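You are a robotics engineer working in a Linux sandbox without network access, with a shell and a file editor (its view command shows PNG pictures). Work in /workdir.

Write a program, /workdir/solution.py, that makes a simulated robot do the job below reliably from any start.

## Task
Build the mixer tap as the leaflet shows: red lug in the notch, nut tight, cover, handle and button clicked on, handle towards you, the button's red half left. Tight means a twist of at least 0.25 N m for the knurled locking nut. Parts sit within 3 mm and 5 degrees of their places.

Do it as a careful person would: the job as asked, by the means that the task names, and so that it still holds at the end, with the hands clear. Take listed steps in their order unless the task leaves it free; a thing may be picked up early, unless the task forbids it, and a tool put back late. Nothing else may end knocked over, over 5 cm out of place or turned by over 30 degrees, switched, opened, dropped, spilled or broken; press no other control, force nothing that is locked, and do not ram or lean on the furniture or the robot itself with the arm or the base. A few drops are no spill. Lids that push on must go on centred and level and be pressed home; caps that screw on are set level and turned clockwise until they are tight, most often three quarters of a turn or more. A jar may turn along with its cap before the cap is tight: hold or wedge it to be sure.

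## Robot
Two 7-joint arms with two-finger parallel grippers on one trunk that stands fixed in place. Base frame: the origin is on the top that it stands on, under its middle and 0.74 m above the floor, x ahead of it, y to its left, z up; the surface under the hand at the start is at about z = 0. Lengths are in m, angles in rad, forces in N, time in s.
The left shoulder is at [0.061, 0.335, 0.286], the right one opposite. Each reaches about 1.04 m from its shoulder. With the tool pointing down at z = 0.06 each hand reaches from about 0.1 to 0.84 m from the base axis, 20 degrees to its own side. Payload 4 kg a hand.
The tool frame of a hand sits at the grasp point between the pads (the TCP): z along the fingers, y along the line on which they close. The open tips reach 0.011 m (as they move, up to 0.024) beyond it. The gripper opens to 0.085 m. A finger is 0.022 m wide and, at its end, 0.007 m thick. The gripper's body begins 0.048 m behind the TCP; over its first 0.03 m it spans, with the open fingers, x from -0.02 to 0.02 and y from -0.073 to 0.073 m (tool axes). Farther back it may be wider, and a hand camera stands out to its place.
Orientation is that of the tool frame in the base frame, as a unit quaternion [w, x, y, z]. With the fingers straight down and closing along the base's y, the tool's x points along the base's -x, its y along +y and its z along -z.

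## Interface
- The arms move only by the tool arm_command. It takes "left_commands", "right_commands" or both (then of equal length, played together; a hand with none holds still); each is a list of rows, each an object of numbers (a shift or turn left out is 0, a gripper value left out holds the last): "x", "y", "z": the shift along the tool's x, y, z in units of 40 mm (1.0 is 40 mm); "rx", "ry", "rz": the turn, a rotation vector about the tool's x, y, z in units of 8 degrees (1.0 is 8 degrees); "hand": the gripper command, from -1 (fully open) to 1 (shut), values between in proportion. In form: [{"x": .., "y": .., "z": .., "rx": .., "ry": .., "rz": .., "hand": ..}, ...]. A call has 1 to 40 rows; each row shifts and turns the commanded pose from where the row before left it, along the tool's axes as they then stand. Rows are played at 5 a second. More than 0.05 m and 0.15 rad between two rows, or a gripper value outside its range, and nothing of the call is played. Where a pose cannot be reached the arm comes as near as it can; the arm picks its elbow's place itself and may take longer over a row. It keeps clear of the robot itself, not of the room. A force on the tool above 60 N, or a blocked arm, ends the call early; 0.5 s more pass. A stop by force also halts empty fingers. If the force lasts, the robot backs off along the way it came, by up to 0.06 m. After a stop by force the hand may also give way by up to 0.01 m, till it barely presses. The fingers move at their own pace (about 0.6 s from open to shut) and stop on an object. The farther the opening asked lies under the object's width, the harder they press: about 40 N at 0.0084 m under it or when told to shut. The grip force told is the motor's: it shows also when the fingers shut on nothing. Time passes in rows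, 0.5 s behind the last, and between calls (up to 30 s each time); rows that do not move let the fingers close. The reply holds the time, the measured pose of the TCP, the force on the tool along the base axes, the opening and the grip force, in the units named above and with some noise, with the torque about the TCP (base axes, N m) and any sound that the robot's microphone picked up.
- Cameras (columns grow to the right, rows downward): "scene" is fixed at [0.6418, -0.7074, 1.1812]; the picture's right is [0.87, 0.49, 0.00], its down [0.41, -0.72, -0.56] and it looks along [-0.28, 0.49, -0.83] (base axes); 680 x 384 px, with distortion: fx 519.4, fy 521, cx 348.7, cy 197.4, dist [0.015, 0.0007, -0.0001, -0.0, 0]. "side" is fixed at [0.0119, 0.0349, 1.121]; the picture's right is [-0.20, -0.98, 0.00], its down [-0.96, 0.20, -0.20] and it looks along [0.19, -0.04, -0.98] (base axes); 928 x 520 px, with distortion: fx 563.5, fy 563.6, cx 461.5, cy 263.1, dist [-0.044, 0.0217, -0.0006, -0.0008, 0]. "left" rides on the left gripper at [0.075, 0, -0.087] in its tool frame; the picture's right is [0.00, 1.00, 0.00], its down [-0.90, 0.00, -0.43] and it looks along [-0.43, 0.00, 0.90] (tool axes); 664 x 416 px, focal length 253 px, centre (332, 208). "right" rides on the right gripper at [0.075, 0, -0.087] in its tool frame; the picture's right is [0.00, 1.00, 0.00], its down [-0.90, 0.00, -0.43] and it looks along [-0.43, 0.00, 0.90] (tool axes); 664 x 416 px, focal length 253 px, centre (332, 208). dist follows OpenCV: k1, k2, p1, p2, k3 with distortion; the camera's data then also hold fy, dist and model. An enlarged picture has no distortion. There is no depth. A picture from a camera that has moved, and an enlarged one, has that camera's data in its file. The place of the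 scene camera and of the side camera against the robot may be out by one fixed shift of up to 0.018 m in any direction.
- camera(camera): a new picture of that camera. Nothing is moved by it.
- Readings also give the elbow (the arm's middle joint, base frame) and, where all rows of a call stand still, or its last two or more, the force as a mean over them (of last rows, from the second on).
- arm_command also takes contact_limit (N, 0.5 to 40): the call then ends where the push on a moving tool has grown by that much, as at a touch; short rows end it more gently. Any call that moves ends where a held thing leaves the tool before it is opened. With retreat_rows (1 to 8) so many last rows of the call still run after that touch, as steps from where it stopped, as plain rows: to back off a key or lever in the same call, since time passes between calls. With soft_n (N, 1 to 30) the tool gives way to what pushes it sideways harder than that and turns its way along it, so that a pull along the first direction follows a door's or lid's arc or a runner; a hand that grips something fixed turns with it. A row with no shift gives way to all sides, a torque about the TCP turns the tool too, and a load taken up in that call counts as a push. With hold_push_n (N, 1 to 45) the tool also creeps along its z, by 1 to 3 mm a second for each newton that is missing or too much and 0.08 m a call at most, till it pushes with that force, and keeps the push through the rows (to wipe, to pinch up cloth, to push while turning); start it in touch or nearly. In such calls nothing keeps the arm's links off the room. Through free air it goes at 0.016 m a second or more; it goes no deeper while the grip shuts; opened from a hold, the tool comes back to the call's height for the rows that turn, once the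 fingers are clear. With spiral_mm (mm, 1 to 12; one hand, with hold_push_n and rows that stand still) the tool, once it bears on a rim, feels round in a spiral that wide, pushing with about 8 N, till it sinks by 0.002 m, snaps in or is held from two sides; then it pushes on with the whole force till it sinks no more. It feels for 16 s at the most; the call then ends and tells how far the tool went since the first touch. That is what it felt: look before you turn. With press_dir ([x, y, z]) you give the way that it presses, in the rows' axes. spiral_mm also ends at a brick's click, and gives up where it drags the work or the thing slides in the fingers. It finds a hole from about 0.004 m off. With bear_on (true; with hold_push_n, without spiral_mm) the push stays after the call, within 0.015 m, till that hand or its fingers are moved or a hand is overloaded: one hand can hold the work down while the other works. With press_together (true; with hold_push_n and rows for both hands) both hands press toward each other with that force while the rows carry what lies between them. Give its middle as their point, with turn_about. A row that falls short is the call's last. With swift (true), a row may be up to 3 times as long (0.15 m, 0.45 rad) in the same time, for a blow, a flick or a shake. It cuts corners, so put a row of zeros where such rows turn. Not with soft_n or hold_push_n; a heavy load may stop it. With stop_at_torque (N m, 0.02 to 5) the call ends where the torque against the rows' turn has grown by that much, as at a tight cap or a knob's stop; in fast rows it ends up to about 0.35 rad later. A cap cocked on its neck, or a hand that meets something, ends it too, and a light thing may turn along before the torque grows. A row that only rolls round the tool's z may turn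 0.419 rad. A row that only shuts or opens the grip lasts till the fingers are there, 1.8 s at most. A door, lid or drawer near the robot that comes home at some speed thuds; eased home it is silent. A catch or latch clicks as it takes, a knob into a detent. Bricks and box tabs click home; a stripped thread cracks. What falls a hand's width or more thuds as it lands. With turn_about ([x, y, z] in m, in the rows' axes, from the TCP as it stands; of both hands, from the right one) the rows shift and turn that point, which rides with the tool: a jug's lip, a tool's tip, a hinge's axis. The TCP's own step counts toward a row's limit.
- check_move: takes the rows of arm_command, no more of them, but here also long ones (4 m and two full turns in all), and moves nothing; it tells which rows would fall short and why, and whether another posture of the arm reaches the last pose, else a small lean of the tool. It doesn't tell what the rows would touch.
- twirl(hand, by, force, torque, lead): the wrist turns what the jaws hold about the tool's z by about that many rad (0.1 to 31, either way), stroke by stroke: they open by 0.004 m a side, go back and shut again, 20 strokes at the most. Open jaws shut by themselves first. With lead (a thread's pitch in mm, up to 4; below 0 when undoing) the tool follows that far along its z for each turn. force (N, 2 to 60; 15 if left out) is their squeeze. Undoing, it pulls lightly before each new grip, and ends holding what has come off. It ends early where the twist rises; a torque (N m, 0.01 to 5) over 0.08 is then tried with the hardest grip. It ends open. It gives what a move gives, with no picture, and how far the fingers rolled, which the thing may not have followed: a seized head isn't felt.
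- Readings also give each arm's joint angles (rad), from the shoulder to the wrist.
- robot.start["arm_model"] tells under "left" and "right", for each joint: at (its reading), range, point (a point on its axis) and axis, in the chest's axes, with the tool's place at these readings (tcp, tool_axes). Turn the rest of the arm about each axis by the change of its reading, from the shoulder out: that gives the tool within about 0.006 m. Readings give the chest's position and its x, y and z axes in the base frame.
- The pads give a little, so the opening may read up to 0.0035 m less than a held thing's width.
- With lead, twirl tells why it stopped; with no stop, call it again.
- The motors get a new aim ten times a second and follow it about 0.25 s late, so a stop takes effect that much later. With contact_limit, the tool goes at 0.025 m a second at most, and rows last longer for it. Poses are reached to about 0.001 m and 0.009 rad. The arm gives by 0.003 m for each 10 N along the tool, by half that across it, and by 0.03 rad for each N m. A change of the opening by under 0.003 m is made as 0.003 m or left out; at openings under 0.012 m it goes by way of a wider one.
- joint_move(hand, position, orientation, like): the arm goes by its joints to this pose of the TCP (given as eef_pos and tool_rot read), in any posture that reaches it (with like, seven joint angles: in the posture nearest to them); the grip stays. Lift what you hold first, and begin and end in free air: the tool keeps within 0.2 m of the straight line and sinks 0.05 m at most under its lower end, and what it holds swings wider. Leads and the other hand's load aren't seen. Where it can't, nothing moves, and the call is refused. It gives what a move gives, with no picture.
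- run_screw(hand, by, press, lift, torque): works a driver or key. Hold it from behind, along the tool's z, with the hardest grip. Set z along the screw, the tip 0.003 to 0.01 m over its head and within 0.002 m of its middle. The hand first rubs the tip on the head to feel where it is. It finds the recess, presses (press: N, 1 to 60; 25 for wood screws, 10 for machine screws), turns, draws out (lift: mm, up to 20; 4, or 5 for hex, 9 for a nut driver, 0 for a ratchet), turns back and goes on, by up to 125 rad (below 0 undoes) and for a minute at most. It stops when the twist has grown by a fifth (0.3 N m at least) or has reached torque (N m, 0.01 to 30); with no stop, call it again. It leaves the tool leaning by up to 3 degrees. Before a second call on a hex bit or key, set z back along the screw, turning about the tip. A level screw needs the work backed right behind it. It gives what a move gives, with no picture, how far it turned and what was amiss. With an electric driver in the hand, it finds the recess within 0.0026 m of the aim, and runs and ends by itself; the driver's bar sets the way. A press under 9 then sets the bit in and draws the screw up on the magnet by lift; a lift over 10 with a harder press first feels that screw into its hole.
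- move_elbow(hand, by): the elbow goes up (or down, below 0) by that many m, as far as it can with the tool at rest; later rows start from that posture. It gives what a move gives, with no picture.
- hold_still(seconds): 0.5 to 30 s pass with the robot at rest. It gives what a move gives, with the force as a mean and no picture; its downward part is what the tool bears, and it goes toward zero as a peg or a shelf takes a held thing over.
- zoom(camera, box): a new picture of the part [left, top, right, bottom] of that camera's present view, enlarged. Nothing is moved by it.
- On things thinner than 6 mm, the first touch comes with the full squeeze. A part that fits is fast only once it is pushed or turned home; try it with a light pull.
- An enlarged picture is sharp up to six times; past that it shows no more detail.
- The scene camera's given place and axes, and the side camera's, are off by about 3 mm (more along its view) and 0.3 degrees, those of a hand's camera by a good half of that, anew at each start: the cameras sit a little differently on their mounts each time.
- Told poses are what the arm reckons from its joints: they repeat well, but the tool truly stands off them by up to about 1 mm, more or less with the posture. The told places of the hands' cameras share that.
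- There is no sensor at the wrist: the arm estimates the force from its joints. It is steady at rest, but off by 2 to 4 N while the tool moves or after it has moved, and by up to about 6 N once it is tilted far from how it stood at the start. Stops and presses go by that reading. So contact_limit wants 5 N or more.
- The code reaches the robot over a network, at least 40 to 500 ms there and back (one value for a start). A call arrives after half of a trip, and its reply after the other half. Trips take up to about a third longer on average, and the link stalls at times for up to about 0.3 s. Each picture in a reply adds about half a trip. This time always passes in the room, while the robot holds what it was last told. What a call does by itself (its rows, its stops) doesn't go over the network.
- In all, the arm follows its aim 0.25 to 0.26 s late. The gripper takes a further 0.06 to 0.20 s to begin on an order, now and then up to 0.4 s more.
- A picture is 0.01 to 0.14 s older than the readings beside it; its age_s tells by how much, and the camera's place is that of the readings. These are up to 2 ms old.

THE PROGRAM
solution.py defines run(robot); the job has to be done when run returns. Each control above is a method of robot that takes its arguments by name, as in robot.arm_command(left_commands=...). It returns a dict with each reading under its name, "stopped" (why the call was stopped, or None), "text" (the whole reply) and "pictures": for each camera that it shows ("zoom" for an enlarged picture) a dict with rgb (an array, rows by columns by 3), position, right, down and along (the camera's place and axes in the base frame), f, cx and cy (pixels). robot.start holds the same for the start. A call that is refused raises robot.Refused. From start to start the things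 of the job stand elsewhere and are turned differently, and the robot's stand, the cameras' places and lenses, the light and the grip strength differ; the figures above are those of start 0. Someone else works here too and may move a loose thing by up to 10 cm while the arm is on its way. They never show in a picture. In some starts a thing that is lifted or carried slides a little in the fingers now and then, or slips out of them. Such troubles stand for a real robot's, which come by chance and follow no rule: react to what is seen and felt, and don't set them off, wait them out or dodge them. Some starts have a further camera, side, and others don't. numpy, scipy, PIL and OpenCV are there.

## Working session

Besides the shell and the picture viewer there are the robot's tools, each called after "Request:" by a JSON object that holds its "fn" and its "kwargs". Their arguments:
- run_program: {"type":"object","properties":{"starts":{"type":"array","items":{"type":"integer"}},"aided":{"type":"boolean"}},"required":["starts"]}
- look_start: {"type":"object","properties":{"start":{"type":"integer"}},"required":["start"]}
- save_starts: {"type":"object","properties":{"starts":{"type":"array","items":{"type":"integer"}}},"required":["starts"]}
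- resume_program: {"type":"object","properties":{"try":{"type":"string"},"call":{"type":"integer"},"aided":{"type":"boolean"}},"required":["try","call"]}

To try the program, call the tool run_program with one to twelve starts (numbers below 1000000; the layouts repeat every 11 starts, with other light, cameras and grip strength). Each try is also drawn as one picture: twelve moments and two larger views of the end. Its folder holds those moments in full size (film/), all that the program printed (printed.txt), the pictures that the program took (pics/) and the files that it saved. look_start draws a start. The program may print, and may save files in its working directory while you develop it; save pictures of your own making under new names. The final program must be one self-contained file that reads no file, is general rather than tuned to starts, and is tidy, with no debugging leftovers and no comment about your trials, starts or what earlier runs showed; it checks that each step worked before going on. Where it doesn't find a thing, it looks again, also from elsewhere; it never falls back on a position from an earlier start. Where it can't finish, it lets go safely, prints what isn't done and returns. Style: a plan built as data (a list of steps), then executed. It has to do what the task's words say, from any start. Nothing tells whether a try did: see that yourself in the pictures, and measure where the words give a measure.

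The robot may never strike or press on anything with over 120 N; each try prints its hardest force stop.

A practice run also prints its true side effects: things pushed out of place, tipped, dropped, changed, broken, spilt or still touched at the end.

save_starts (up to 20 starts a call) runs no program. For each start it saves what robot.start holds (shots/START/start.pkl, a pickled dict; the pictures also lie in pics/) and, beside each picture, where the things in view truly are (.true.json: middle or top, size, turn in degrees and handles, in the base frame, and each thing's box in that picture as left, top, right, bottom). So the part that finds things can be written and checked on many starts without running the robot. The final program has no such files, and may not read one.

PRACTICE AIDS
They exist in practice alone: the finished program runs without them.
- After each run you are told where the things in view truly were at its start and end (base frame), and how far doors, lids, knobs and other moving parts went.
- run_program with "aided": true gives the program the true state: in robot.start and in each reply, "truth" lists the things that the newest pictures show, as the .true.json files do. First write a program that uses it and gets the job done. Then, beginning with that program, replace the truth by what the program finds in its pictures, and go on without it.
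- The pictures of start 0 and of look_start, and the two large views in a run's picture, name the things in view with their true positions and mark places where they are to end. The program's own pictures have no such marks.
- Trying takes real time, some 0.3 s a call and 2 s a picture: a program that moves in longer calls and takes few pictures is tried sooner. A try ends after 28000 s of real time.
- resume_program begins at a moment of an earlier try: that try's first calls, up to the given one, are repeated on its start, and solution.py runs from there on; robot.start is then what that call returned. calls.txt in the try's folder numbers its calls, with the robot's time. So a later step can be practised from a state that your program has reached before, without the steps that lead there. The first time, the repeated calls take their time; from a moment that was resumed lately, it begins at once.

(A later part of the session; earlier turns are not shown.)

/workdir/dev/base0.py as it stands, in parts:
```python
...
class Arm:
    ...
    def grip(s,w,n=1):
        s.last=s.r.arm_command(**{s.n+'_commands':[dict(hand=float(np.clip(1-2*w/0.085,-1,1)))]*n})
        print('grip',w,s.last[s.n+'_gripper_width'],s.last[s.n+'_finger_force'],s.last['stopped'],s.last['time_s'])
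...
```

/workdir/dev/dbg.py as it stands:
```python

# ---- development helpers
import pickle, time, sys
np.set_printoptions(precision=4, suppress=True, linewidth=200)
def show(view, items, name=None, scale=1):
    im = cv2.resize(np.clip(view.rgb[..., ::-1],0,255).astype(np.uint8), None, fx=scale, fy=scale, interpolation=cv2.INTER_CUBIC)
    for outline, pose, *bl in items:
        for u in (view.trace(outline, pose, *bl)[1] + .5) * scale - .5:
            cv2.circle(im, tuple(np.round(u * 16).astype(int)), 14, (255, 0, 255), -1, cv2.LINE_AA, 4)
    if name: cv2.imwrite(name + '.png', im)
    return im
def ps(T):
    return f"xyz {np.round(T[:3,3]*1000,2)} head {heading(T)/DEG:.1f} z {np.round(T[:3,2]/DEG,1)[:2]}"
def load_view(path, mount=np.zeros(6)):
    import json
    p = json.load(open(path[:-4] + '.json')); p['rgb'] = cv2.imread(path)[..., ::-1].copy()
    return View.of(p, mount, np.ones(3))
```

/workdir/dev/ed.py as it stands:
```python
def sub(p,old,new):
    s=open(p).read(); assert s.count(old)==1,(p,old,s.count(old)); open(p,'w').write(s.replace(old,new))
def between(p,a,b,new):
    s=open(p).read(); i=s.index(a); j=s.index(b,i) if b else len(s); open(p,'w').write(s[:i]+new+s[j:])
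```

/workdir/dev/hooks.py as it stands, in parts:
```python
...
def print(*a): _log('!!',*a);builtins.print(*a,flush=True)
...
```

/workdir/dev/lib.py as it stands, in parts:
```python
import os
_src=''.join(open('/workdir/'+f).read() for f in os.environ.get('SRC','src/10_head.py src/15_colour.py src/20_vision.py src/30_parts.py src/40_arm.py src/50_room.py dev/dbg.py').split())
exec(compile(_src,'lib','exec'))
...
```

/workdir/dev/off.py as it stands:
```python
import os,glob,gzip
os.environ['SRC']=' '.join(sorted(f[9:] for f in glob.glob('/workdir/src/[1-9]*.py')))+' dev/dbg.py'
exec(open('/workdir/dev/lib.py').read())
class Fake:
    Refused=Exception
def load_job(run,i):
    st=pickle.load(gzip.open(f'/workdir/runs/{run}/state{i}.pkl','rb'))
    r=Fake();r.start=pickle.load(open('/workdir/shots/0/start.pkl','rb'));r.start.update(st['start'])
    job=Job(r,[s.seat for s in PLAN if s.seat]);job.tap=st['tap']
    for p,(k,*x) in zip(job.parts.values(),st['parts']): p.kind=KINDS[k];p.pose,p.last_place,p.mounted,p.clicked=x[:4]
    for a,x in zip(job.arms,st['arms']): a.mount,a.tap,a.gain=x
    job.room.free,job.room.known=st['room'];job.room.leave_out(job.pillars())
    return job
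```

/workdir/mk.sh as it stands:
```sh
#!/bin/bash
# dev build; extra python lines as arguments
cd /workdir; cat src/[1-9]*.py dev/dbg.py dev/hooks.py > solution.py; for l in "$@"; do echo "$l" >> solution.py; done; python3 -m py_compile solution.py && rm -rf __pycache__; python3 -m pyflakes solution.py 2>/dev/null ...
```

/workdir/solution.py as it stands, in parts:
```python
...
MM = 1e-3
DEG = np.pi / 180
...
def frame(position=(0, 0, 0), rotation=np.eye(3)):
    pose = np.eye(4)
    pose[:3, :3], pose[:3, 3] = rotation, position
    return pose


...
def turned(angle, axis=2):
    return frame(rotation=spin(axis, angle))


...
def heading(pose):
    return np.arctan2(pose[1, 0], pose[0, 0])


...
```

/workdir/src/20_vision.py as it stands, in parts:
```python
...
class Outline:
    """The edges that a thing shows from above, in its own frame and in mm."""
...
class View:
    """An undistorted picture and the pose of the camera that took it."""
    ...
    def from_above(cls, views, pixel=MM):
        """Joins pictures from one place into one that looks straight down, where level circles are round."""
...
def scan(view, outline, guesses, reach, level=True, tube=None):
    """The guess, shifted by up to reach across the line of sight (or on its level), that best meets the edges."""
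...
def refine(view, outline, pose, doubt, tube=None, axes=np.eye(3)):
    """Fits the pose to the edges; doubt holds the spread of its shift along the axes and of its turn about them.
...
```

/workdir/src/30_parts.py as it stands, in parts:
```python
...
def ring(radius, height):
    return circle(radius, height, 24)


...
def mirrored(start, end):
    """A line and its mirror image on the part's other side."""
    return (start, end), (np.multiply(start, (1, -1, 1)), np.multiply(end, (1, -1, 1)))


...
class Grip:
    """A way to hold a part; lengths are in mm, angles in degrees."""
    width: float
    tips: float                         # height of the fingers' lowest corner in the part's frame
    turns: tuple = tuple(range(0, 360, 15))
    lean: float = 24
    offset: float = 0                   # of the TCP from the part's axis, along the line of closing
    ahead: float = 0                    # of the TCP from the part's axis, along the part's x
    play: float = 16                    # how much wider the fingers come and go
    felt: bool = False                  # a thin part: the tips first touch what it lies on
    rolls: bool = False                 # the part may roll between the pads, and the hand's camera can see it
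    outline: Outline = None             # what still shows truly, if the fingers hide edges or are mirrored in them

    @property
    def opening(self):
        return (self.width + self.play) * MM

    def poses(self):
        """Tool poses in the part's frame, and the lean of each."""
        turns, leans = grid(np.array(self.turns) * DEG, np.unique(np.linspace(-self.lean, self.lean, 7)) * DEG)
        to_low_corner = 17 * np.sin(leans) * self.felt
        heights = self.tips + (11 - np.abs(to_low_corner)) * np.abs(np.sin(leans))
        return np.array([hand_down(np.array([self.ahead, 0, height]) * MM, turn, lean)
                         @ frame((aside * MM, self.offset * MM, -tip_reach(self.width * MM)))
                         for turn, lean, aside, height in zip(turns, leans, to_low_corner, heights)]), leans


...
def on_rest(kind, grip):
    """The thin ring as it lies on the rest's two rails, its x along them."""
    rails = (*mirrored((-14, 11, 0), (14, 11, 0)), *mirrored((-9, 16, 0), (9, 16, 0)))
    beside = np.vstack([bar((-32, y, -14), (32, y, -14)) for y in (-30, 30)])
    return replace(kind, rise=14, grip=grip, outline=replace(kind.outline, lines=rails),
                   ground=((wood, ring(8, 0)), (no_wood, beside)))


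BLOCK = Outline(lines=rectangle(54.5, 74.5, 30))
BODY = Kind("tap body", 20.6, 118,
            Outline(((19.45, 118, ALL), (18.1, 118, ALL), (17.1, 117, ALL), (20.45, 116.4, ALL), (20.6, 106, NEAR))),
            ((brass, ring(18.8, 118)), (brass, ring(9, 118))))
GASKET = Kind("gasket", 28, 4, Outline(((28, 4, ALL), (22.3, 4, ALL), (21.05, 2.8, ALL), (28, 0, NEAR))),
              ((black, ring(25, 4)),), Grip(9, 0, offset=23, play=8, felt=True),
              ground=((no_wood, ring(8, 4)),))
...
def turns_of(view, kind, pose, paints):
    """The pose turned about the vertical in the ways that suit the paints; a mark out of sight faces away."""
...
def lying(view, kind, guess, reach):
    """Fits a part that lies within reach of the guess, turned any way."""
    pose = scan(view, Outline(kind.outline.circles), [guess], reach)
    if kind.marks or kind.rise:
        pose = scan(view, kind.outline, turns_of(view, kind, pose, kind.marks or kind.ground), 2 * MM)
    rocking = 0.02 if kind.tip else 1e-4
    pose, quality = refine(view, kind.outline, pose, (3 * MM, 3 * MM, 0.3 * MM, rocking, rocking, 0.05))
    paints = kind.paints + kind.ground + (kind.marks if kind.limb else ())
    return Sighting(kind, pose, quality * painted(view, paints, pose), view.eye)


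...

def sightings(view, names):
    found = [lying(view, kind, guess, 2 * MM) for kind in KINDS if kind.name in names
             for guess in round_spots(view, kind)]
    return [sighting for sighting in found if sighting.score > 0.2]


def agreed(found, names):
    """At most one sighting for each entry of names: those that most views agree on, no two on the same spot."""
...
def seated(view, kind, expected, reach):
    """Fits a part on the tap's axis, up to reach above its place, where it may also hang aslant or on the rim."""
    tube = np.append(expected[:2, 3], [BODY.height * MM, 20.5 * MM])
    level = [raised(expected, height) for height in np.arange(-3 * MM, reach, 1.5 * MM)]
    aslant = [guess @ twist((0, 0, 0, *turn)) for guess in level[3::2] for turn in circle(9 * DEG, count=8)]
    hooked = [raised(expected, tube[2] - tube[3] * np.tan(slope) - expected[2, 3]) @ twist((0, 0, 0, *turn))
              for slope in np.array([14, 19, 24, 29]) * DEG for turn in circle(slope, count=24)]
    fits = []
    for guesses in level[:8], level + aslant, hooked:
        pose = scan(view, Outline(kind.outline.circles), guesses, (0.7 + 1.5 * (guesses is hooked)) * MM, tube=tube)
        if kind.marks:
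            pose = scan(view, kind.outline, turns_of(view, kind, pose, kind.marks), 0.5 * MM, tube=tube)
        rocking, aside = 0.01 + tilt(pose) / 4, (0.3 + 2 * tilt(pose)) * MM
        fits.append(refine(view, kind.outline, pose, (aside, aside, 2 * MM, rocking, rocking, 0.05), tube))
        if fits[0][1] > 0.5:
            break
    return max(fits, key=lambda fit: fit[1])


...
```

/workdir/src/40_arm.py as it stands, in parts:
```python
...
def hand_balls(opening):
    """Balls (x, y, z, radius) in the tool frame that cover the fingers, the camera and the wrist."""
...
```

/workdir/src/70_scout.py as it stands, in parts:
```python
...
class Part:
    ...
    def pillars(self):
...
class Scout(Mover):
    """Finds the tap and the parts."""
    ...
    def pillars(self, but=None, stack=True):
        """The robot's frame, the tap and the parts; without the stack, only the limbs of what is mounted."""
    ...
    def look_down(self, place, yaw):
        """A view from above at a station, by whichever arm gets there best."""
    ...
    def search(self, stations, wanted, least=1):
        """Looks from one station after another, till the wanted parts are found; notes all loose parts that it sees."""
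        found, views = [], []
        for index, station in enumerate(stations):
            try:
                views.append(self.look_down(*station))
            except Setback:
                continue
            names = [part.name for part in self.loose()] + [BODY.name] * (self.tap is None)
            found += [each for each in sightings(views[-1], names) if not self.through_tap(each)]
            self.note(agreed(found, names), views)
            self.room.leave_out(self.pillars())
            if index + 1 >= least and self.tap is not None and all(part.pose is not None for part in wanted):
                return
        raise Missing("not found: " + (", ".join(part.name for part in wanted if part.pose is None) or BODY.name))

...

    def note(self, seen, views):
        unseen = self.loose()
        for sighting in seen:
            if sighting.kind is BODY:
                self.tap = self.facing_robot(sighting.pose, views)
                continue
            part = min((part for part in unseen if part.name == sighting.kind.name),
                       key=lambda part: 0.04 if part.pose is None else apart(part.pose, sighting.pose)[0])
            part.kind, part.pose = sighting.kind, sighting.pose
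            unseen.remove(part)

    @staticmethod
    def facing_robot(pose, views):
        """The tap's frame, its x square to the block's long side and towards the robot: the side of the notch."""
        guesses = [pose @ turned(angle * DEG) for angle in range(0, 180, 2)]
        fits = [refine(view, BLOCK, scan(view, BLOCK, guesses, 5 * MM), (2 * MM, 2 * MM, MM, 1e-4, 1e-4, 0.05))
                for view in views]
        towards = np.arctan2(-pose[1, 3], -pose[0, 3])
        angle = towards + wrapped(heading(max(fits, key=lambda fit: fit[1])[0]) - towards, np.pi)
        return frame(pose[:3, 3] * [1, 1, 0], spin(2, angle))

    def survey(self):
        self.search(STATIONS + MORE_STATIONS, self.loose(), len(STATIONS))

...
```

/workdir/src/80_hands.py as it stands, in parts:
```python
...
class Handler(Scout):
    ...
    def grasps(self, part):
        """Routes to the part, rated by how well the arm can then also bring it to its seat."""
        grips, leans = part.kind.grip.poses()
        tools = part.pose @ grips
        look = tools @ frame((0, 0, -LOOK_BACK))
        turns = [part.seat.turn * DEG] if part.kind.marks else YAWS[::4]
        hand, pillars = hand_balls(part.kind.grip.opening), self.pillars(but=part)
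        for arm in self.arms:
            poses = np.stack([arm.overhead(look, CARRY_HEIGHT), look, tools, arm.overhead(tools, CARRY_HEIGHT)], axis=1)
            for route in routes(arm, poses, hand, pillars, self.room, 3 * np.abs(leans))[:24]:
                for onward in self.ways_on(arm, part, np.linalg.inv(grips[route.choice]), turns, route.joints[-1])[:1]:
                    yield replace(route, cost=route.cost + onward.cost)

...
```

```bash
cd /workdir; cat > /tmp/e.py <<'E'
exec(open('dev/ed.py').read())
p='src/30_parts.py'
sub(p,'''    lean: float = 24
''','''    lean: float = 24
    lean_cost: float = 3                # for each radian
''')
sub(p,'Grip(9, 0, offset=23, play=8, felt=True)','Grip(9, 0, lean_cost=12, offset=23, play=8, felt=True)')
sub(p,'''    rails = (*mirrored((-14, 11, 0), (14, 11, 0)), *mirrored((-9, 16, 0), (9, 16, 0)))
''','')
sub(p,'''    return replace(kind, rise=14, grip=grip, outline=replace(kind.outline, lines=rails),
                   ground=((wood, ring(8, 0)), (no_wood, beside)))
''','''    return replace(kind, rise=14, grip=grip, ground=((wood, ring(8, 0)), (no_wood, beside)))
''')
sub(p,'''BLOCK = Outline''','''RAILS = Outline(lines=tuple(line for y in (11, 16) for line in mirrored((-45, y, 0), (45, y, 0))))
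BLOCK = Outline''')
sub(p,'''    if kind.marks or kind.rise:
        pose = scan(view, kind.outline, turns_of(view, kind, pose, kind.marks or kind.ground), 2 * MM)
''','''    if kind.marks:
        pose = scan(view, kind.outline, turns_of(view, kind, pose, kind.marks), 2 * MM)
    elif kind.rise:
        pose = frame(pose[:3, 3], scan(view, RAILS, turns_of(view, kind, pose, kind.ground), 7 * MM)[:3, :3])
''')
p='src/80_hands.py'
sub(p,"3 * np.abs(leans))[:24]","grip.lean_cost * np.abs(leans))[:24]")
sub(p,'''        grips, leans = part.kind.grip.poses()
''','''        grip = part.kind.grip
        grips, leans = grip.poses()
''')
sub(p,"hand, pillars = hand_balls(part.kind.grip.opening), self.pillars(but=part)","hand, pillars = hand_balls(grip.opening), self.pillars(but=part)")
p='src/70_scout.py'
sub(p,"        found, views = [], []\n","        found = []\n")
sub(p,"views.append(self.look_down(*station))","view = self.look_down(*station)")
sub(p,"sightings(views[-1], names)","sightings(view, names)")
sub(p,"self.note(agreed(found, names), views)","self.note(agreed(found, names), view)")
sub(p,"def note(self, seen, views):","def note(self, seen, view):")
sub(p,"self.facing_robot(sighting.pose, views)","self.facing_robot(sighting.pose, view)")
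sub(p,"def facing_robot(pose, views):","def facing_robot(pose, view):")
sub(p,'''        fits = [refine(view, BLOCK, scan(view, BLOCK, guesses, 5 * MM), (2 * MM, 2 * MM, MM, 1e-4, 1e-4, 0.05))
                for view in views]
''','''        block, _ = refine(view, BLOCK, scan(view, BLOCK, guesses, 5 * MM), (2 * MM, 2 * MM, MM, 1e-4, 1e-4, 0.05))
''')
sub(p,"heading(max(fits, key=lambda fit: fit[1])[0])","heading(block)")
E
python3 /tmp/e.py; cat dev/t7.py; cat dev/t14.py | head -30; ls runs/*/survey.pkl | wc -l
```

```text
exec(open('/workdir/dev/lib.py').read())
names=[k.name for k in (BODY,GASKET,PLINTH,SLIDE,SLIDE,SPOUT,CARTRIDGE,NUT,DOME,HANDLE,BUTTON)]
for n in map(int,sys.argv[1:]):
    tr,vs=survey(n);T=true_poses(tr);S=[];t0=time.time()
    for v in vs: S+=sightings(View.from_above(v),names)
    A=agreed(S,names);line=f'{n} dt {time.time()-t0:.0f} '
    for s in A:
        c=[(np.linalg.norm(P[:3,3]-s.pose[:3,3]),wrapped(heading(s.pose)-heading(P),np.pi if s.kind.rise==14 else 2*np.pi)) for k,P in T if k.name==s.kind.name]
        if c:
            d,h=min(c);line+=f"{s.kind.name[:4]} {s.score:.2f} {d*1000:.0f}"+(f" h{h/DEG:.0f}" if s.kind.marks or s.kind.rise else '')+(' !!!' if d>0.01 else '')+' | '
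    miss=list(names)
    for s in A: miss.remove(s.kind.name)
    F=[s for s in S if all(np.linalg.norm(s.top-a.top)>0.02 or a.kind.name!=s.kind.name for a in A)]
    print(line,'MISSING',miss,'\n      false:',[(s.kind.name[:4],s.kind.rise,round(float(s.score),2)) for s in sorted(F,key=lambda s:-s.score)[:5]])
import sys,glob,pickle,time
sys.path.insert(0,'/workdir/dev')
from lib import *
ims=[]
for f in sorted(sum([glob.glob(g) for g in sys.argv[1:]],[])):
    d=pickle.load(open(f,'rb'));v=View(d['rgb'].astype(np.float32),d['pose'],d['f'],d['centre']);k=KINDS[d['kind']]
    t=time.time();P,q=seated(v,k,d['guess'],max(0.124-d['guess'][2,3],0.02))
    print(f[-45:],f"q {q:.2f} (was {d['q']:.2f})",ps(P),f"{time.time()-t:.1f}s")
    ims.append(show(v,[(k.outline,P,np.append(d['guess'][:2,3],[.118,.0205]))]))
while len(ims)%3: ims.append(ims[0]*0)
cv2.imwrite('/workdir/my/m.png',np.vstack([np.hstack(ims[i:i+3]) for i in range(0,min(len(ims),12),3)]))
11
```

```bash
cd /workdir; cat > dev/g2.py <<'E'
exec(open('/workdir/dev/off.py').read())
for n in range(11):
    tr,vs=survey(n);out=[]
    for v in vs:
        V=View.from_above(v);A=agreed(sightings(V,[BODY.name]),[BODY.name])
        if A:
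            pose=A[0].pose
            guesses = [pose @ turned(angle * DEG) for angle in range(0, 180, 2)]
            block, q = refine(V, BLOCK, scan(V, BLOCK, guesses, 5 * MM), (2 * MM, 2 * MM, MM, 1e-4, 1e-4, 0.05))
            out.append(f"{A[0].score:.2f} {np.round(pose[:2,3]*1000)} {heading(Scout.facing_robot(pose,V))/DEG%360:.1f} q{q:.2f}")
        else: out.append('-')
    print(n,out)
E
python3 dev/g2.py; python3 dev/t7.py 0 1 2 3 4 5 6 7 8 9 10
```

```text
0 ['0.61 [ 255. -100.] 180.1 q0.81', '0.87 [ 255. -101.] 180.0 q0.79', '0.68 [258. -97.] 180.3 q0.87', '0.64 [ 254. -107.] 180.4 q0.81']
1 ['0.74 [204. -48.] 180.0 q0.88', '0.74 [207. -50.] 180.0 q0.81', '0.68 [203. -54.] 180.0 q0.83', '0.61 [204. -54.] 179.9 q0.84']
2 ['0.65 [254.  -0.] 180.0 q0.94', '0.77 [255.  -0.] 180.0 q0.91', '0.65 [256.   5.] 180.0 q0.85', '0.63 [253.   4.] 180.2 q0.60']
3 ['0.67 [ 253. -102.] 180.2 q0.77', '0.84 [ 255. -100.] 180.0 q0.77', '0.69 [ 255. -101.] 180.3 q0.76', '0.65 [ 257. -102.] 180.2 q0.76']
4 ['0.75 [207. -51.] 180.0 q0.77', '0.77 [204. -47.] 179.6 q0.71', '0.65 [202. -54.] 180.0 q0.63', '0.62 [206. -52.] 179.8 q0.68']
5 ['0.61 [254.  -3.] 180.0 q0.91', '0.76 [256.   2.] 179.7 q0.88', '0.68 [256.   0.] 180.2 q0.83', '0.64 [257.  -4.] 180.2 q0.74']
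6 ['0.71 [253. -50.] 180.3 q0.89', '0.78 [256. -51.] 180.3 q0.89', '0.68 [258. -52.] 180.1 q0.78', '0.63 [257. -47.] 180.2 q0.77']
7 ['0.70 [181. 103.] 135.0 q0.82', '0.67 [182. 103.] 134.9 q0.79', '0.61 [179. 104.] 135.1 q0.57', '0.65 [180. 101.] 135.1 q0.83']
8 ['0.67 [252. -99.] 179.9 q0.93', '0.82 [ 256. -101.] 179.8 q0.83', '0.68 [ 254. -102.] 180.1 q0.81', '0.66 [257. -96.] 180.3 q0.80']
9 ['0.68 [ 254. -101.] 180.0 q0.91', '0.77 [255. -99.] 179.8 q0.81', '0.68 [256. -96.] 180.0 q0.82', '0.68 [256. -96.] 180.5 q0.76']
10 ['0.62 [253. 205.] 179.9 q0.64', '0.50 [257. 203.] 182.2 q0.53', '0.66 [252. 201.] 180.0 q0.81', '0.81 [255. 199.] 179.5 q0.78']
0 dt 16 nut 0.97 7 | spou 0.97 1 h-0 | slid 0.80 3 h1 | slid 0.76 3 h1 | hand 0.92 1 h0 | gask 0.74 1 h1 | dome 0.98 1 | butt 0.82 6 h-8 | cart 0.63 2 h-2 | plin 0.81 4 |  MISSING [] 
      false: [('nut', 0, 0.66), ('slid', 0, 0.66), ('nut', 0, 0.6), ('nut', 0, 0.57), ('tap ', 0, 0.5)]
1 dt 20 nut 0.92 3 | slid 0.85 2 h1 | slid 0.83 1 h-2 | spou 0.87 3 h-1 | dome 0.98 1 | hand 0.94 2 h0 | gask 0.78 1 h1 | plin 0.86 1 | butt 0.81 3 h2 | cart 0.59 2 h3 |  MISSING [] 
      false: [('slid', 0, 0.71), ('nut', 0, 0.6), ('spou', 0.5, 0.56), ('nut', 0, 0.56), ('plin', 0, 0.45)]
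2 dt 20 hand 0.95 1 h0 | plin 0.86 0 | gask 0.78 0 h1 | slid 0.75 2 h-2 | slid 0.73 0 h-2 | dome 0.98 1 | nut 0.91 0 | butt 0.82 1 h-0 | cart 0.52 0 h1 | spou 0.78 1 h-3 |  MISSING [] 
      false: [('nut', 0, 0.57), ('spou', 0.5, 0.54), ('nut', 0, 0.53), ('tap ', 0, 0.53), ('plin', 0, 0.5)]
3 dt 20 spou 0.96 2 h-1 | plin 0.84 1 | nut 0.86 1 | gask 0.77 0 h2 | slid 0.78 1 h2 | slid 0.79 1 h-1 | butt 0.84 1 h5 | dome 0.98 1 | hand 0.96 3 h-0 | cart 0.65 1 h-0 |  MISSING [] 
      false: [('nut', 0, 0.6), ('nut', 0, 0.58), ('plin', 0, 0.55), ('gask', 0, 0.53), ('plin', 0, 0.51)]
4 dt 22 spou 0.95 3 h-1 | nut 0.89 3 | slid 0.79 2 h-0 | slid 0.79 3 h-0 | gask 0.80 2 h-0 | hand 0.94 2 h0 | dome 0.98 2 | butt 0.73 3 h0 | plin 0.77 2 | cart 0.53 3 h2 |  MISSING [] 
      false: [('nut', 0, 0.6), ('nut', 0, 0.59), ('nut', 0, 0.54), ('slid', 0, 0.5), ('plin', 0, 0.46)]
5 dt 19 hand 0.96 1 h0 | nut 0.91 4 | butt 0.86 1 h-2 | plin 0.87 3 | slid 0.79 3 h-0 | slid 0.79 3 h0 | gask 0.77 2 h-0 | dome 0.98 4 | spou 0.86 1 h-0 | cart 0.50 1 h-2 |  MISSING [] 
      false: [('slid', 0, 0.69), ('slid', 0, 0.65), ('nut', 0, 0.62), ('nut', 0, 0.58), ('plin', 0, 0.5)]
6 dt 19 nut 0.96 4 | hand 0.95 2 h0 | plin 0.85 4 | butt 0.84 4 h-3 | slid 0.80 3 h1 | gask 0.74 3 h1 | spou 0.95 3 h-1 | slid 0.71 2 h1 | dome 0.98 3 | cart 0.50 3 h-1 |  MISSING [] 
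      false: [('nut', 0, 0.7), ('nut', 0, 0.56), ('nut', 0, 0.51), ('plin', 0, 0.5), ('slid', 0, 0.46)]
7 dt 15 hand 0.95 3 h-0 | plin 0.86 2 | dome 0.97 1 | slid 0.82 2 h1 | slid 0.85 2 h1 | nut 0.96 2 | butt 0.86 3 h1 | gask 0.76 2 h1 | spou 0.72 2 h0 | cart 0.48 2 h-6 |  MISSING [] 
      false: [('slid', 0, 0.74), ('gask', 0, 0.65), ('nut', 0, 0.65), ('nut', 0, 0.59), ('tap ', 0, 0.46)]
8 dt 17 nut 0.97 1 | hand 0.96 1 h-0 | slid 0.77 1 h1 | slid 0.82 4 h1 | gask 0.81 2 h1 | plin 0.84 3 | dome 0.98 4 | butt 0.83 3 h-1 | spou 0.92 6 h-0 | cart 0.53 4 h-3 |  MISSING [] 
      false: [('nut', 0, 0.67), ('nut', 0, 0.6), ('slid', 0, 0.59), ('nut', 0, 0.57), ('spou', 0.5, 0.47)]
9 dt 16 nut 0.95 3 | plin 0.86 1 | butt 0.85 5 h-2 | slid 0.80 2 h-1 | gask 0.78 2 h-1 | slid 0.80 2 h-4 | hand 0.95 1 h-0 | dome 0.98 3 | spou 0.73 11 h0 !!! | cart 0.51 1 h-0 |  MISSING [] 
      false: [('slid', 0, 0.74), ('nut', 0, 0.67), ('nut', 0, 0.64), ('nut', 0, 0.62), ('slid', 0, 0.61)]
10 dt 17 dome 0.97 3 | spou 0.93 2 h1 | hand 0.94 1 h0 | plin 0.87 6 | butt 0.81 2 h-0 | slid 0.82 2 h-5 | nut 0.82 2 | gask 0.81 1 h1 | slid 0.78 1 h-2 |  MISSING ['cartridge'] 
      false: [('nut', 0, 0.62), ('slid', 0, 0.61), ('nut', 0, 0.6), ('nut', 0, 0.53), ('nut', 0, 0.51)]
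```

```bash
cd /workdir; ./mk.sh
```

```text
(no output)
```

Request:
{"fn": "run_program", "kwargs": {"starts": [32,33,34,35,36,37,38,39]}}

```text
start 32: the program ran to its end; ended at 413 s after 317 calls; force stops 0; side effects: none; picture: runs/033_start32/film.png
truly, at the start (base frame, m): base gasket middle [0.255, 0.562, 0.016], turned -59.0 degrees; plinth ring middle [0.407, 0.288, 0.007], turned 74.0 degrees; slide ring middle [0.3, 0.489, 0.016], turned -59.0 degrees; swivel spout middle [0.195, 0.16, 0.036], turned 25.0 degrees; slide ring middle [0.345, 0.416, 0.016], turned -59.0 degrees; valve cartridge middle [0.074, 0.448, 0.036], turned -72.0 degrees; knurled locking nut middle [0.051, 0.224, 0.008], turned 114.0 degrees; dome cover middle [0.289, 0.01, 0.012], turned 171.0 degrees; tap handle middle [0.391, 0.168, 0.017], turned 129.0 degrees; hot and cold button middle [0.419, 0.073, 0.006], turned -150.0 degrees; ring rest middle [0.3, 0.489, 0.007], turned -59.0 degrees; mixer tap leaflet middle [0.566, 0.233, 0.133], turned -91.0 degrees; tap carton middle [0.63, 0.67, 0.035], turned -86.0 degrees; prop block middle [0.225, -0.123, 0.017], turned -90.0 degrees
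truly, at the end (base frame, m): base gasket middle [0.261, 0.209, 0.113], turned -145.0 degrees; plinth ring middle [0.407, 0.288, 0.007], turned 74.0 degrees; slide ring middle [0.299, 0.489, 0.016], turned -58.0 degrees; swivel spout middle [0.195, 0.16, 0.036], turned 25.0 degrees; slide ring middle [0.344, 0.415, 0.016], turned -58.0 degrees; valve cartridge middle [0.074, 0.448, 0.036], turned -72.0 degrees; knurled locking nut middle [0.051, 0.224, 0.008], turned 114.0 degrees; dome cover middle [0.289, 0.01, 0.012], turned 171.0 degrees; tap handle middle [0.391, 0.168, 0.017], turned 129.0 degrees; hot and cold button middle [0.419, 0.073, 0.006], turned -150.0 degrees; prop block middle [0.225, -0.123, 0.017], turned -90.0 degrees
gasket on the body: the part slipped out of the fingers
gasket on the body: the gasket isn't to be seen on the tap
gasket on the body: not found: gasket
Not done: gasket on the body; plinth ring on the gasket; lower slide ring on; room made for the spout; spout on; upper slide ring on; cartridge in, its red lug in the notch; nut tight; spout towards the robot; dome cover clicked on; handle clicked on, towards the robot; button clicked on, red half left

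start 33: the program ran to its end; ended at 621 s after 397 calls; force stops 0; side effects: none; picture: runs/033_start33/film.png
truly, at the start (base frame, m): base gasket middle [0.3, 0.277, 0.016], turned -103.0 degrees; plinth ring middle [0.454, 0.182, 0.007], turned -124.0 degrees; slide ring middle [0.281, 0.193, 0.016], turned -103.0 degrees; swivel spout middle [0.135, -0.094, 0.025], turned 175.0 degrees; slide ring middle [0.262, 0.109, 0.016], turned -103.0 degrees; valve cartridge middle [0.385, -0.094, 0.036], turned 128.0 degrees; knurled locking nut middle [0.179, 0.221, 0.008], turned -7.0 degrees; dome cover middle [0.334, -0.371, 0.012], turned 140.0 degrees; tap handle middle [0.205, -0.274, 0.017], turned 72.0 degrees; hot and cold button middle [0.342, -0.294, 0.006], turned -140.0 degrees; mixer tap leaflet middle [0.596, -0.152, 0.133], turned -97.0 degrees; ring rest middle [0.281, 0.193, 0.007], turned -103.0 degrees; tap carton middle [0.63, 0.37, 0.035], turned -86.0 degrees
truly, at the end (base frame, m): base gasket middle [0.255, -0.099, 0.032], turned 3.0 degrees; plinth ring middle [0.255, -0.1, 0.041], turned -154.0 degrees; slide ring middle [0.255, -0.1, 0.049], turned -165.0 degrees; swivel spout middle [0.177, -0.099, 0.086], turned -90.0 degrees; slide ring middle [0.255, -0.1, 0.105], turned -15.0 degrees; valve cartridge middle [0.254, -0.1, 0.116], turned -89.0 degrees; knurled locking nut middle [0.255, -0.1, 0.115], turned -40.0 degrees; dome cover middle [0.255, -0.1, 0.12], turned 140.0 degrees; tap handle middle [0.221, -0.099, 0.153], turned -90.0 degrees; hot and cold button middle [0.256, -0.1, 0.164], turned -90.0 degrees; prop block middle [0.225, -0.423, 0.017], turned -90.0 degrees; mixer tap leaflet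 middle [0.596, -0.152, 0.133], turned -97.0 degrees; ring rest middle [0.28, 0.195, 0.007], turned -102.0 degrees
The tap is built.

start 34: the program ran to its end; ended at 749 s after 450 calls; force stops 0; side effects: none; picture: runs/033_start34/film.png
truly, at the start (base frame, m): base gasket middle [0.168, 0.331, 0.016], turned -85.0 degrees; plinth ring middle [0.076, 0.201, 0.007], turned -134.0 degrees; slide ring middle [0.175, 0.245, 0.016], turned -85.0 degrees; swivel spout middle [0.372, -0.063, 0.025], turned -178.0 degrees; slide ring middle [0.183, 0.16, 0.016], turned -85.0 degrees; valve cartridge middle [0.252, 0.268, 0.036], turned -156.0 degrees; knurled locking nut middle [0.305, 0.115, 0.008], turned -144.0 degrees; dome cover middle [0.295, -0.397, 0.012], turned -138.0 degrees; tap handle middle [0.18, -0.289, 0.017], turned 110.0 degrees; hot and cold button middle [0.416, -0.338, 0.006], turned -84.0 degrees; mixer tap leaflet middle [0.543, -0.056, 0.133], turned -98.0 degrees; tap carton middle [0.58, 0.42, 0.035], turned -86.0 degrees; ring rest middle [0.175, 0.245, 0.007], turned -85.0 degrees
truly, at the end (base frame, m): base gasket middle [0.184, -0.05, 0.097], turned -63.0 degrees; plinth ring middle [0.076, 0.201, 0.007], turned -134.0 degrees; slide ring middle [0.175, 0.246, 0.016], turned -85.0 degrees; swivel spout middle [0.372, -0.063, 0.025], turned -178.0 degrees; slide ring middle [0.183, 0.161, 0.016], turned -85.0 degrees; valve cartridge middle [0.252, 0.268, 0.036], turned -156.0 degrees; knurled locking nut middle [0.305, 0.115, 0.008], turned -144.0 degrees; dome cover middle [0.295, -0.397, 0.012], turned -138.0 degrees; tap handle middle [0.18, -0.289, 0.017], turned 110.0 degrees; hot and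 cold button middle [0.416, -0.338, 0.006], turned -84.0 degrees; mixer tap leaflet middle [0.543, -0.056, 0.133], turned -98.0 degrees; prop block middle [0.175, -0.373, 0.017], turned -90.0 degrees
gasket on the body: the gasket isn't to be seen on the tap
gasket on the body: the gasket isn't where it was seen
gasket on the body: no way there is clear
gasket on the body: no way there is clear
gasket on the body: no way there is clear
gasket on the body: no way there is clear
gasket on the body: no way there is clear
gasket on the body: no way there is clear
gasket on the body: no way there is clear
gasket on the body: no way there is clear
Not done: gasket on the body; plinth ring on the gasket; lower slide ring on; room made for the spout; spout on; upper slide ring on; cartridge in, its red lug in the notch; nut tight; spout towards the robot; dome cover clicked on; handle clicked on, towards the robot; button clicked on, red half left

start 35: the program ran to its end; ended at 1086 s after 770 calls; force stops 0; side effects: none; picture: runs/033_start35/film.png
truly, at the start (base frame, m): base gasket middle [0.238, 0.341, 0.016], turned -94.0 degrees; plinth ring middle [0.321, 0.293, 0.007], turned -143.0 degrees; slide ring middle [0.231, 0.255, 0.016], turned -94.0 degrees; swivel spout middle [0.105, -0.189, 0.025], turned -103.0 degrees; slide ring middle [0.225, 0.17, 0.016], turned -94.0 degrees; valve cartridge middle [0.136, -0.012, 0.036], turned -70.0 degrees; knurled locking nut middle [0.013, 0.151, 0.008], turned -5.0 degrees; dome cover middle [0.329, -0.289, 0.012], turned 167.0 degrees; tap handle middle [0.337, -0.177, 0.017], turned 97.0 degrees; hot and cold button middle [0.4, -0.307, 0.006], turned 163.0 degrees; mixer tap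 leaflet middle [0.518, 0.094, 0.133], turned -85.0 degrees; tap carton middle [0.63, 0.47, 0.035], turned -86.0 degrees
truly, at the end (base frame, m): base gasket middle [0.327, 0.091, 0.017], turned 75.0 degrees; plinth ring middle [0.321, 0.293, 0.007], turned -143.0 degrees; slide ring middle [0.233, 0.255, 0.016], turned -94.0 degrees; swivel spout middle [0.105, -0.189, 0.025], turned -103.0 degrees; slide ring middle [0.227, 0.169, 0.016], turned -94.0 degrees; valve cartridge middle [0.136, -0.012, 0.036], turned -70.0 degrees; knurled locking nut middle [0.013, 0.151, 0.008], turned -5.0 degrees; dome cover middle [0.329, -0.289, 0.012], turned 167.0 degrees; tap handle middle [0.337, -0.177, 0.017], turned 97.0 degrees; hot and cold button middle [0.4, -0.307, 0.006], turned 163.0 degrees; mixer tap leaflet middle [0.518, 0.094, 0.133], turned -85.0 degrees; ring rest middle [0.233, 0.255, 0.007], turned -94.0 degrees; prop block middle [0.225, -0.323, 0.017], turned -90.0 degrees
gasket on the body: the part slipped out of the fingers
gasket on the body: the gasket isn't where it was seen
gasket on the body: the gasket isn't where it was seen
gasket on the body: the gasket isn't where it was seen
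gasket on the body: the gasket isn't where it was seen
gasket on the body: the gasket isn't where it was seen
gasket on the body: the gasket isn't where it was seen
gasket on the body: the gasket isn't where it was seen
gasket on the body: the gasket isn't where it was seen
gasket on the body: the gasket isn't where it was seen
Not done: gasket on the body; plinth ring on the gasket; lower slide ring on; room made for the spout; spout on; upper slide ring on; cartridge in, its red lug in the notch; nut tight; spout towards the robot; dome cover clicked on; handle clicked on, towards the robot; button clicked on, red half left

start 36: the program ran to its end; ended at 669 s after 368 calls; force stops 0; side effects: none; picture: runs/033_start36/film.png
truly, at the start (base frame, m): base gasket middle [0.139, 0.23, 0.016], turned -74.0 degrees; plinth ring middle [0.397, 0.176, 0.007], turned -11.0 degrees; slide ring middle [0.163, 0.148, 0.016], turned -74.0 degrees; swivel spout middle [0.17, -0.101, 0.036], turned 37.0 degrees; slide ring middle [0.187, 0.065, 0.016], turned -74.0 degrees; valve cartridge middle [0.366, -0.124, 0.036], turned 90.0 degrees; knurled locking nut middle [0.433, 0.277, 0.008], turned 148.0 degrees; dome cover middle [0.415, -0.37, 0.012], turned -163.0 degrees; tap handle middle [0.293, -0.286, 0.017], turned -90.0 degrees; hot and cold button middle [0.393, -0.281, 0.006], turned 3.0 degrees; tap carton middle [0.63, 0.37, 0.035], turned -86.0 degrees; mixer tap leaflet middle [0.572, -0.181, 0.133], turned -91.0 degrees
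truly, at the end (base frame, m): base gasket middle [0.255, -0.1, 0.032], turned -15.0 degrees; plinth ring middle [0.254, -0.1, 0.041], turned -107.0 degrees; slide ring middle [0.254, -0.1, 0.105], turned -121.0 degrees; swivel spout middle [0.177, -0.098, 0.086], turned -91.0 degrees; slide ring middle [0.255, -0.1, 0.049], turned 1.0 degrees; valve cartridge middle [0.254, -0.099, 0.116], turned -90.0 degrees; knurled locking nut middle [0.255, -0.1, 0.115], turned 26.0 degrees; dome cover middle [0.255, -0.1, 0.12], turned -43.0 degrees; tap handle middle [0.221, -0.099, 0.153], turned -90.0 degrees; hot and cold button middle [0.255, -0.099, 0.164], turned -90.0 degrees; ring rest middle [0.162, 0.148, 0.007], turned -74.0 degrees; mixer tap leaflet middle [0.572, -0.181, 0.133], turned -91.0 degrees; prop block middle [0.225, -0.423, 0.017], turned -90.0 degrees
The tap is built.

start 37: the program ran to its end; ended at 672 s after 370 calls; force stops 0; side effects: none; picture: runs/033_start37/film.png
truly, at the start (base frame, m): base gasket middle [0.201, 0.278, 0.016], turned -93.0 degrees; plinth ring middle [-0.029, 0.094, 0.007], turned -91.0 degrees; slide ring middle [0.195, 0.192, 0.016], turned -93.0 degrees; swivel spout middle [0.263, -0.058, 0.037], turned -156.0 degrees; slide ring middle [0.19, 0.106, 0.016], turned -93.0 degrees; valve cartridge middle [0.248, 0.391, 0.036], turned 154.0 degrees; knurled locking nut middle [0.403, 0.224, 0.008], turned 101.0 degrees; dome cover middle [0.354, -0.421, 0.012], turned 2.0 degrees; tap handle middle [0.21, -0.241, 0.017], turned 87.0 degrees; hot and cold button middle [0.285, -0.325, 0.006], turned -10.0 degrees; mixer tap leaflet middle [0.51, -0.047, 0.133], turned -86.0 degrees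; tap carton middle [0.58, 0.42, 0.035], turned -86.0 degrees; ring rest middle [0.195, 0.192, 0.007], turned -93.0 degrees
truly, at the end (base frame, m): base gasket middle [0.205, -0.051, 0.032], turned -5.0 degrees; plinth ring middle [0.205, -0.05, 0.041], turned -136.0 degrees; slide ring middle [0.205, -0.051, 0.105], turned -76.0 degrees; swivel spout middle [0.127, -0.05, 0.086], turned -90.0 degrees; slide ring middle [0.205, -0.051, 0.05], turned -92.0 degrees; valve cartridge middle [0.204, -0.05, 0.116], turned -91.0 degrees; knurled locking nut middle [0.205, -0.05, 0.115], turned 71.0 degrees; dome cover middle [0.205, -0.05, 0.12], turned 16.0 degrees; tap handle middle [0.171, -0.049, 0.153], turned -92.0 degrees; hot and cold button middle [0.206, -0.05, 0.164], turned -91.0 degrees; mixer tap leaflet middle [0.51, -0.047, 0.133], turned -86.0 degrees; ring rest middle [0.196, 0.192, 0.007], turned -94.0 degrees; prop block middle [0.175, -0.373, 0.017], turned -90.0 degrees
The tap is built.

start 38: the program ran to its end; ended at 651 s after 375 calls; force stops 0; side effects: none; picture: runs/033_start38/film.png
truly, at the start (base frame, m): base gasket middle [0.225, 0.331, 0.016], turned -90.0 degrees; plinth ring middle [0.122, 0.163, 0.007], turned -150.0 degrees; slide ring middle [0.225, 0.245, 0.016], turned -90.0 degrees; swivel spout middle [0.088, -0.219, 0.025], turned -104.0 degrees; slide ring middle [0.225, 0.159, 0.016], turned -90.0 degrees; valve cartridge middle [0.473, 0.393, 0.036], turned 137.0 degrees; knurled locking nut middle [0.322, 0.16, 0.008], turned -77.0 degrees; dome cover middle [0.316, -0.38, 0.012], turned -51.0 degrees; tap handle middle [0.37, -0.1, 0.017], turned -78.0 degrees; hot and cold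 button middle [0.351, -0.183, 0.006], turned -51.0 degrees; tap carton middle [0.63, 0.47, 0.035], turned -86.0 degrees; mixer tap leaflet middle [0.564, 0.075, 0.133], turned -86.0 degrees
truly, at the end (base frame, m): base gasket middle [0.255, 0.0, 0.032], turned -176.0 degrees; plinth ring middle [0.255, 0.0, 0.041], turned -150.0 degrees; slide ring middle [0.256, -0.001, 0.049], turned -133.0 degrees; swivel spout middle [0.177, 0.0, 0.086], turned -90.0 degrees; slide ring middle [0.255, 0.0, 0.105], turned -107.0 degrees; valve cartridge middle [0.253, 0.0, 0.116], turned -90.0 degrees; knurled locking nut middle [0.255, 0.0, 0.115], turned -64.0 degrees; dome cover middle [0.255, 0.0, 0.12], turned -50.0 degrees; tap handle middle [0.22, 0.0, 0.153], turned -90.0 degrees; hot and cold button middle [0.254, 0.0, 0.164], turned -90.0 degrees; mixer tap leaflet middle [0.564, 0.075, 0.133], turned -86.0 degrees; ring rest middle [0.228, 0.245, 0.007], turned -89.0 degrees; prop block middle [0.225, -0.323, 0.017], turned -90.0 degrees
The tap is built.

start 39: the program ran to its end; ended at 746 s after 412 calls; force stops 0; side effects: none; picture: runs/033_start39/film.png
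truly, at the start (base frame, m): base gasket middle [0.169, 0.175, 0.016], turned -112.0 degrees; plinth ring middle [0.399, -0.036, 0.007], turned 57.0 degrees; slide ring middle [0.137, 0.095, 0.016], turned -112.0 degrees; swivel spout middle [0.177, -0.188, 0.036], turned 171.0 degrees; slide ring middle [0.105, 0.015, 0.016], turned -112.0 degrees; valve cartridge middle [0.025, 0.22, 0.036], turned 59.0 degrees; knurled locking nut middle [0.364, 0.298, 0.008], turned -145.0 degrees; dome cover middle [0.434, -0.34, 0.012], turned 90.0 degrees; tap handle middle [0.317, -0.245, 0.017], turned 87.0 degrees; hot and cold button middle [0.366, -0.141, 0.006], turned 46.0 degrees; mixer tap leaflet middle [0.588, 0.049, 0.133], turned -87.0 degrees; ring rest middle [0.137, 0.095, 0.007], turned -112.0 degrees
truly, at the end (base frame, m): base gasket middle [0.255, -0.05, 0.032], turned -107.0 degrees; plinth ring middle [0.255, -0.049, 0.041], turned 43.0 degrees; slide ring middle [0.254, -0.05, 0.105], turned 28.0 degrees; swivel spout middle [0.177, -0.051, 0.086], turned -89.0 degrees; slide ring middle [0.255, -0.05, 0.049], turned 157.0 degrees; valve cartridge middle [0.254, -0.051, 0.116], turned -90.0 degrees; knurled locking nut middle [0.255, -0.05, 0.115], turned -169.0 degrees; dome cover middle [0.255, -0.05, 0.12], turned 105.0 degrees; tap handle middle [0.221, -0.051, 0.153], turned -90.0 degrees; hot and cold button middle [0.255, -0.051, 0.164], turned -90.0 degrees; ring rest middle [0.138, 0.097, 0.007], turned -113.0 degrees; mixer tap leaflet middle [0.588, 0.049, 0.133], turned -87.0 degrees; prop block middle [0.225, -0.373, 0.017], turned -90.0 degrees
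The tap is built.
```

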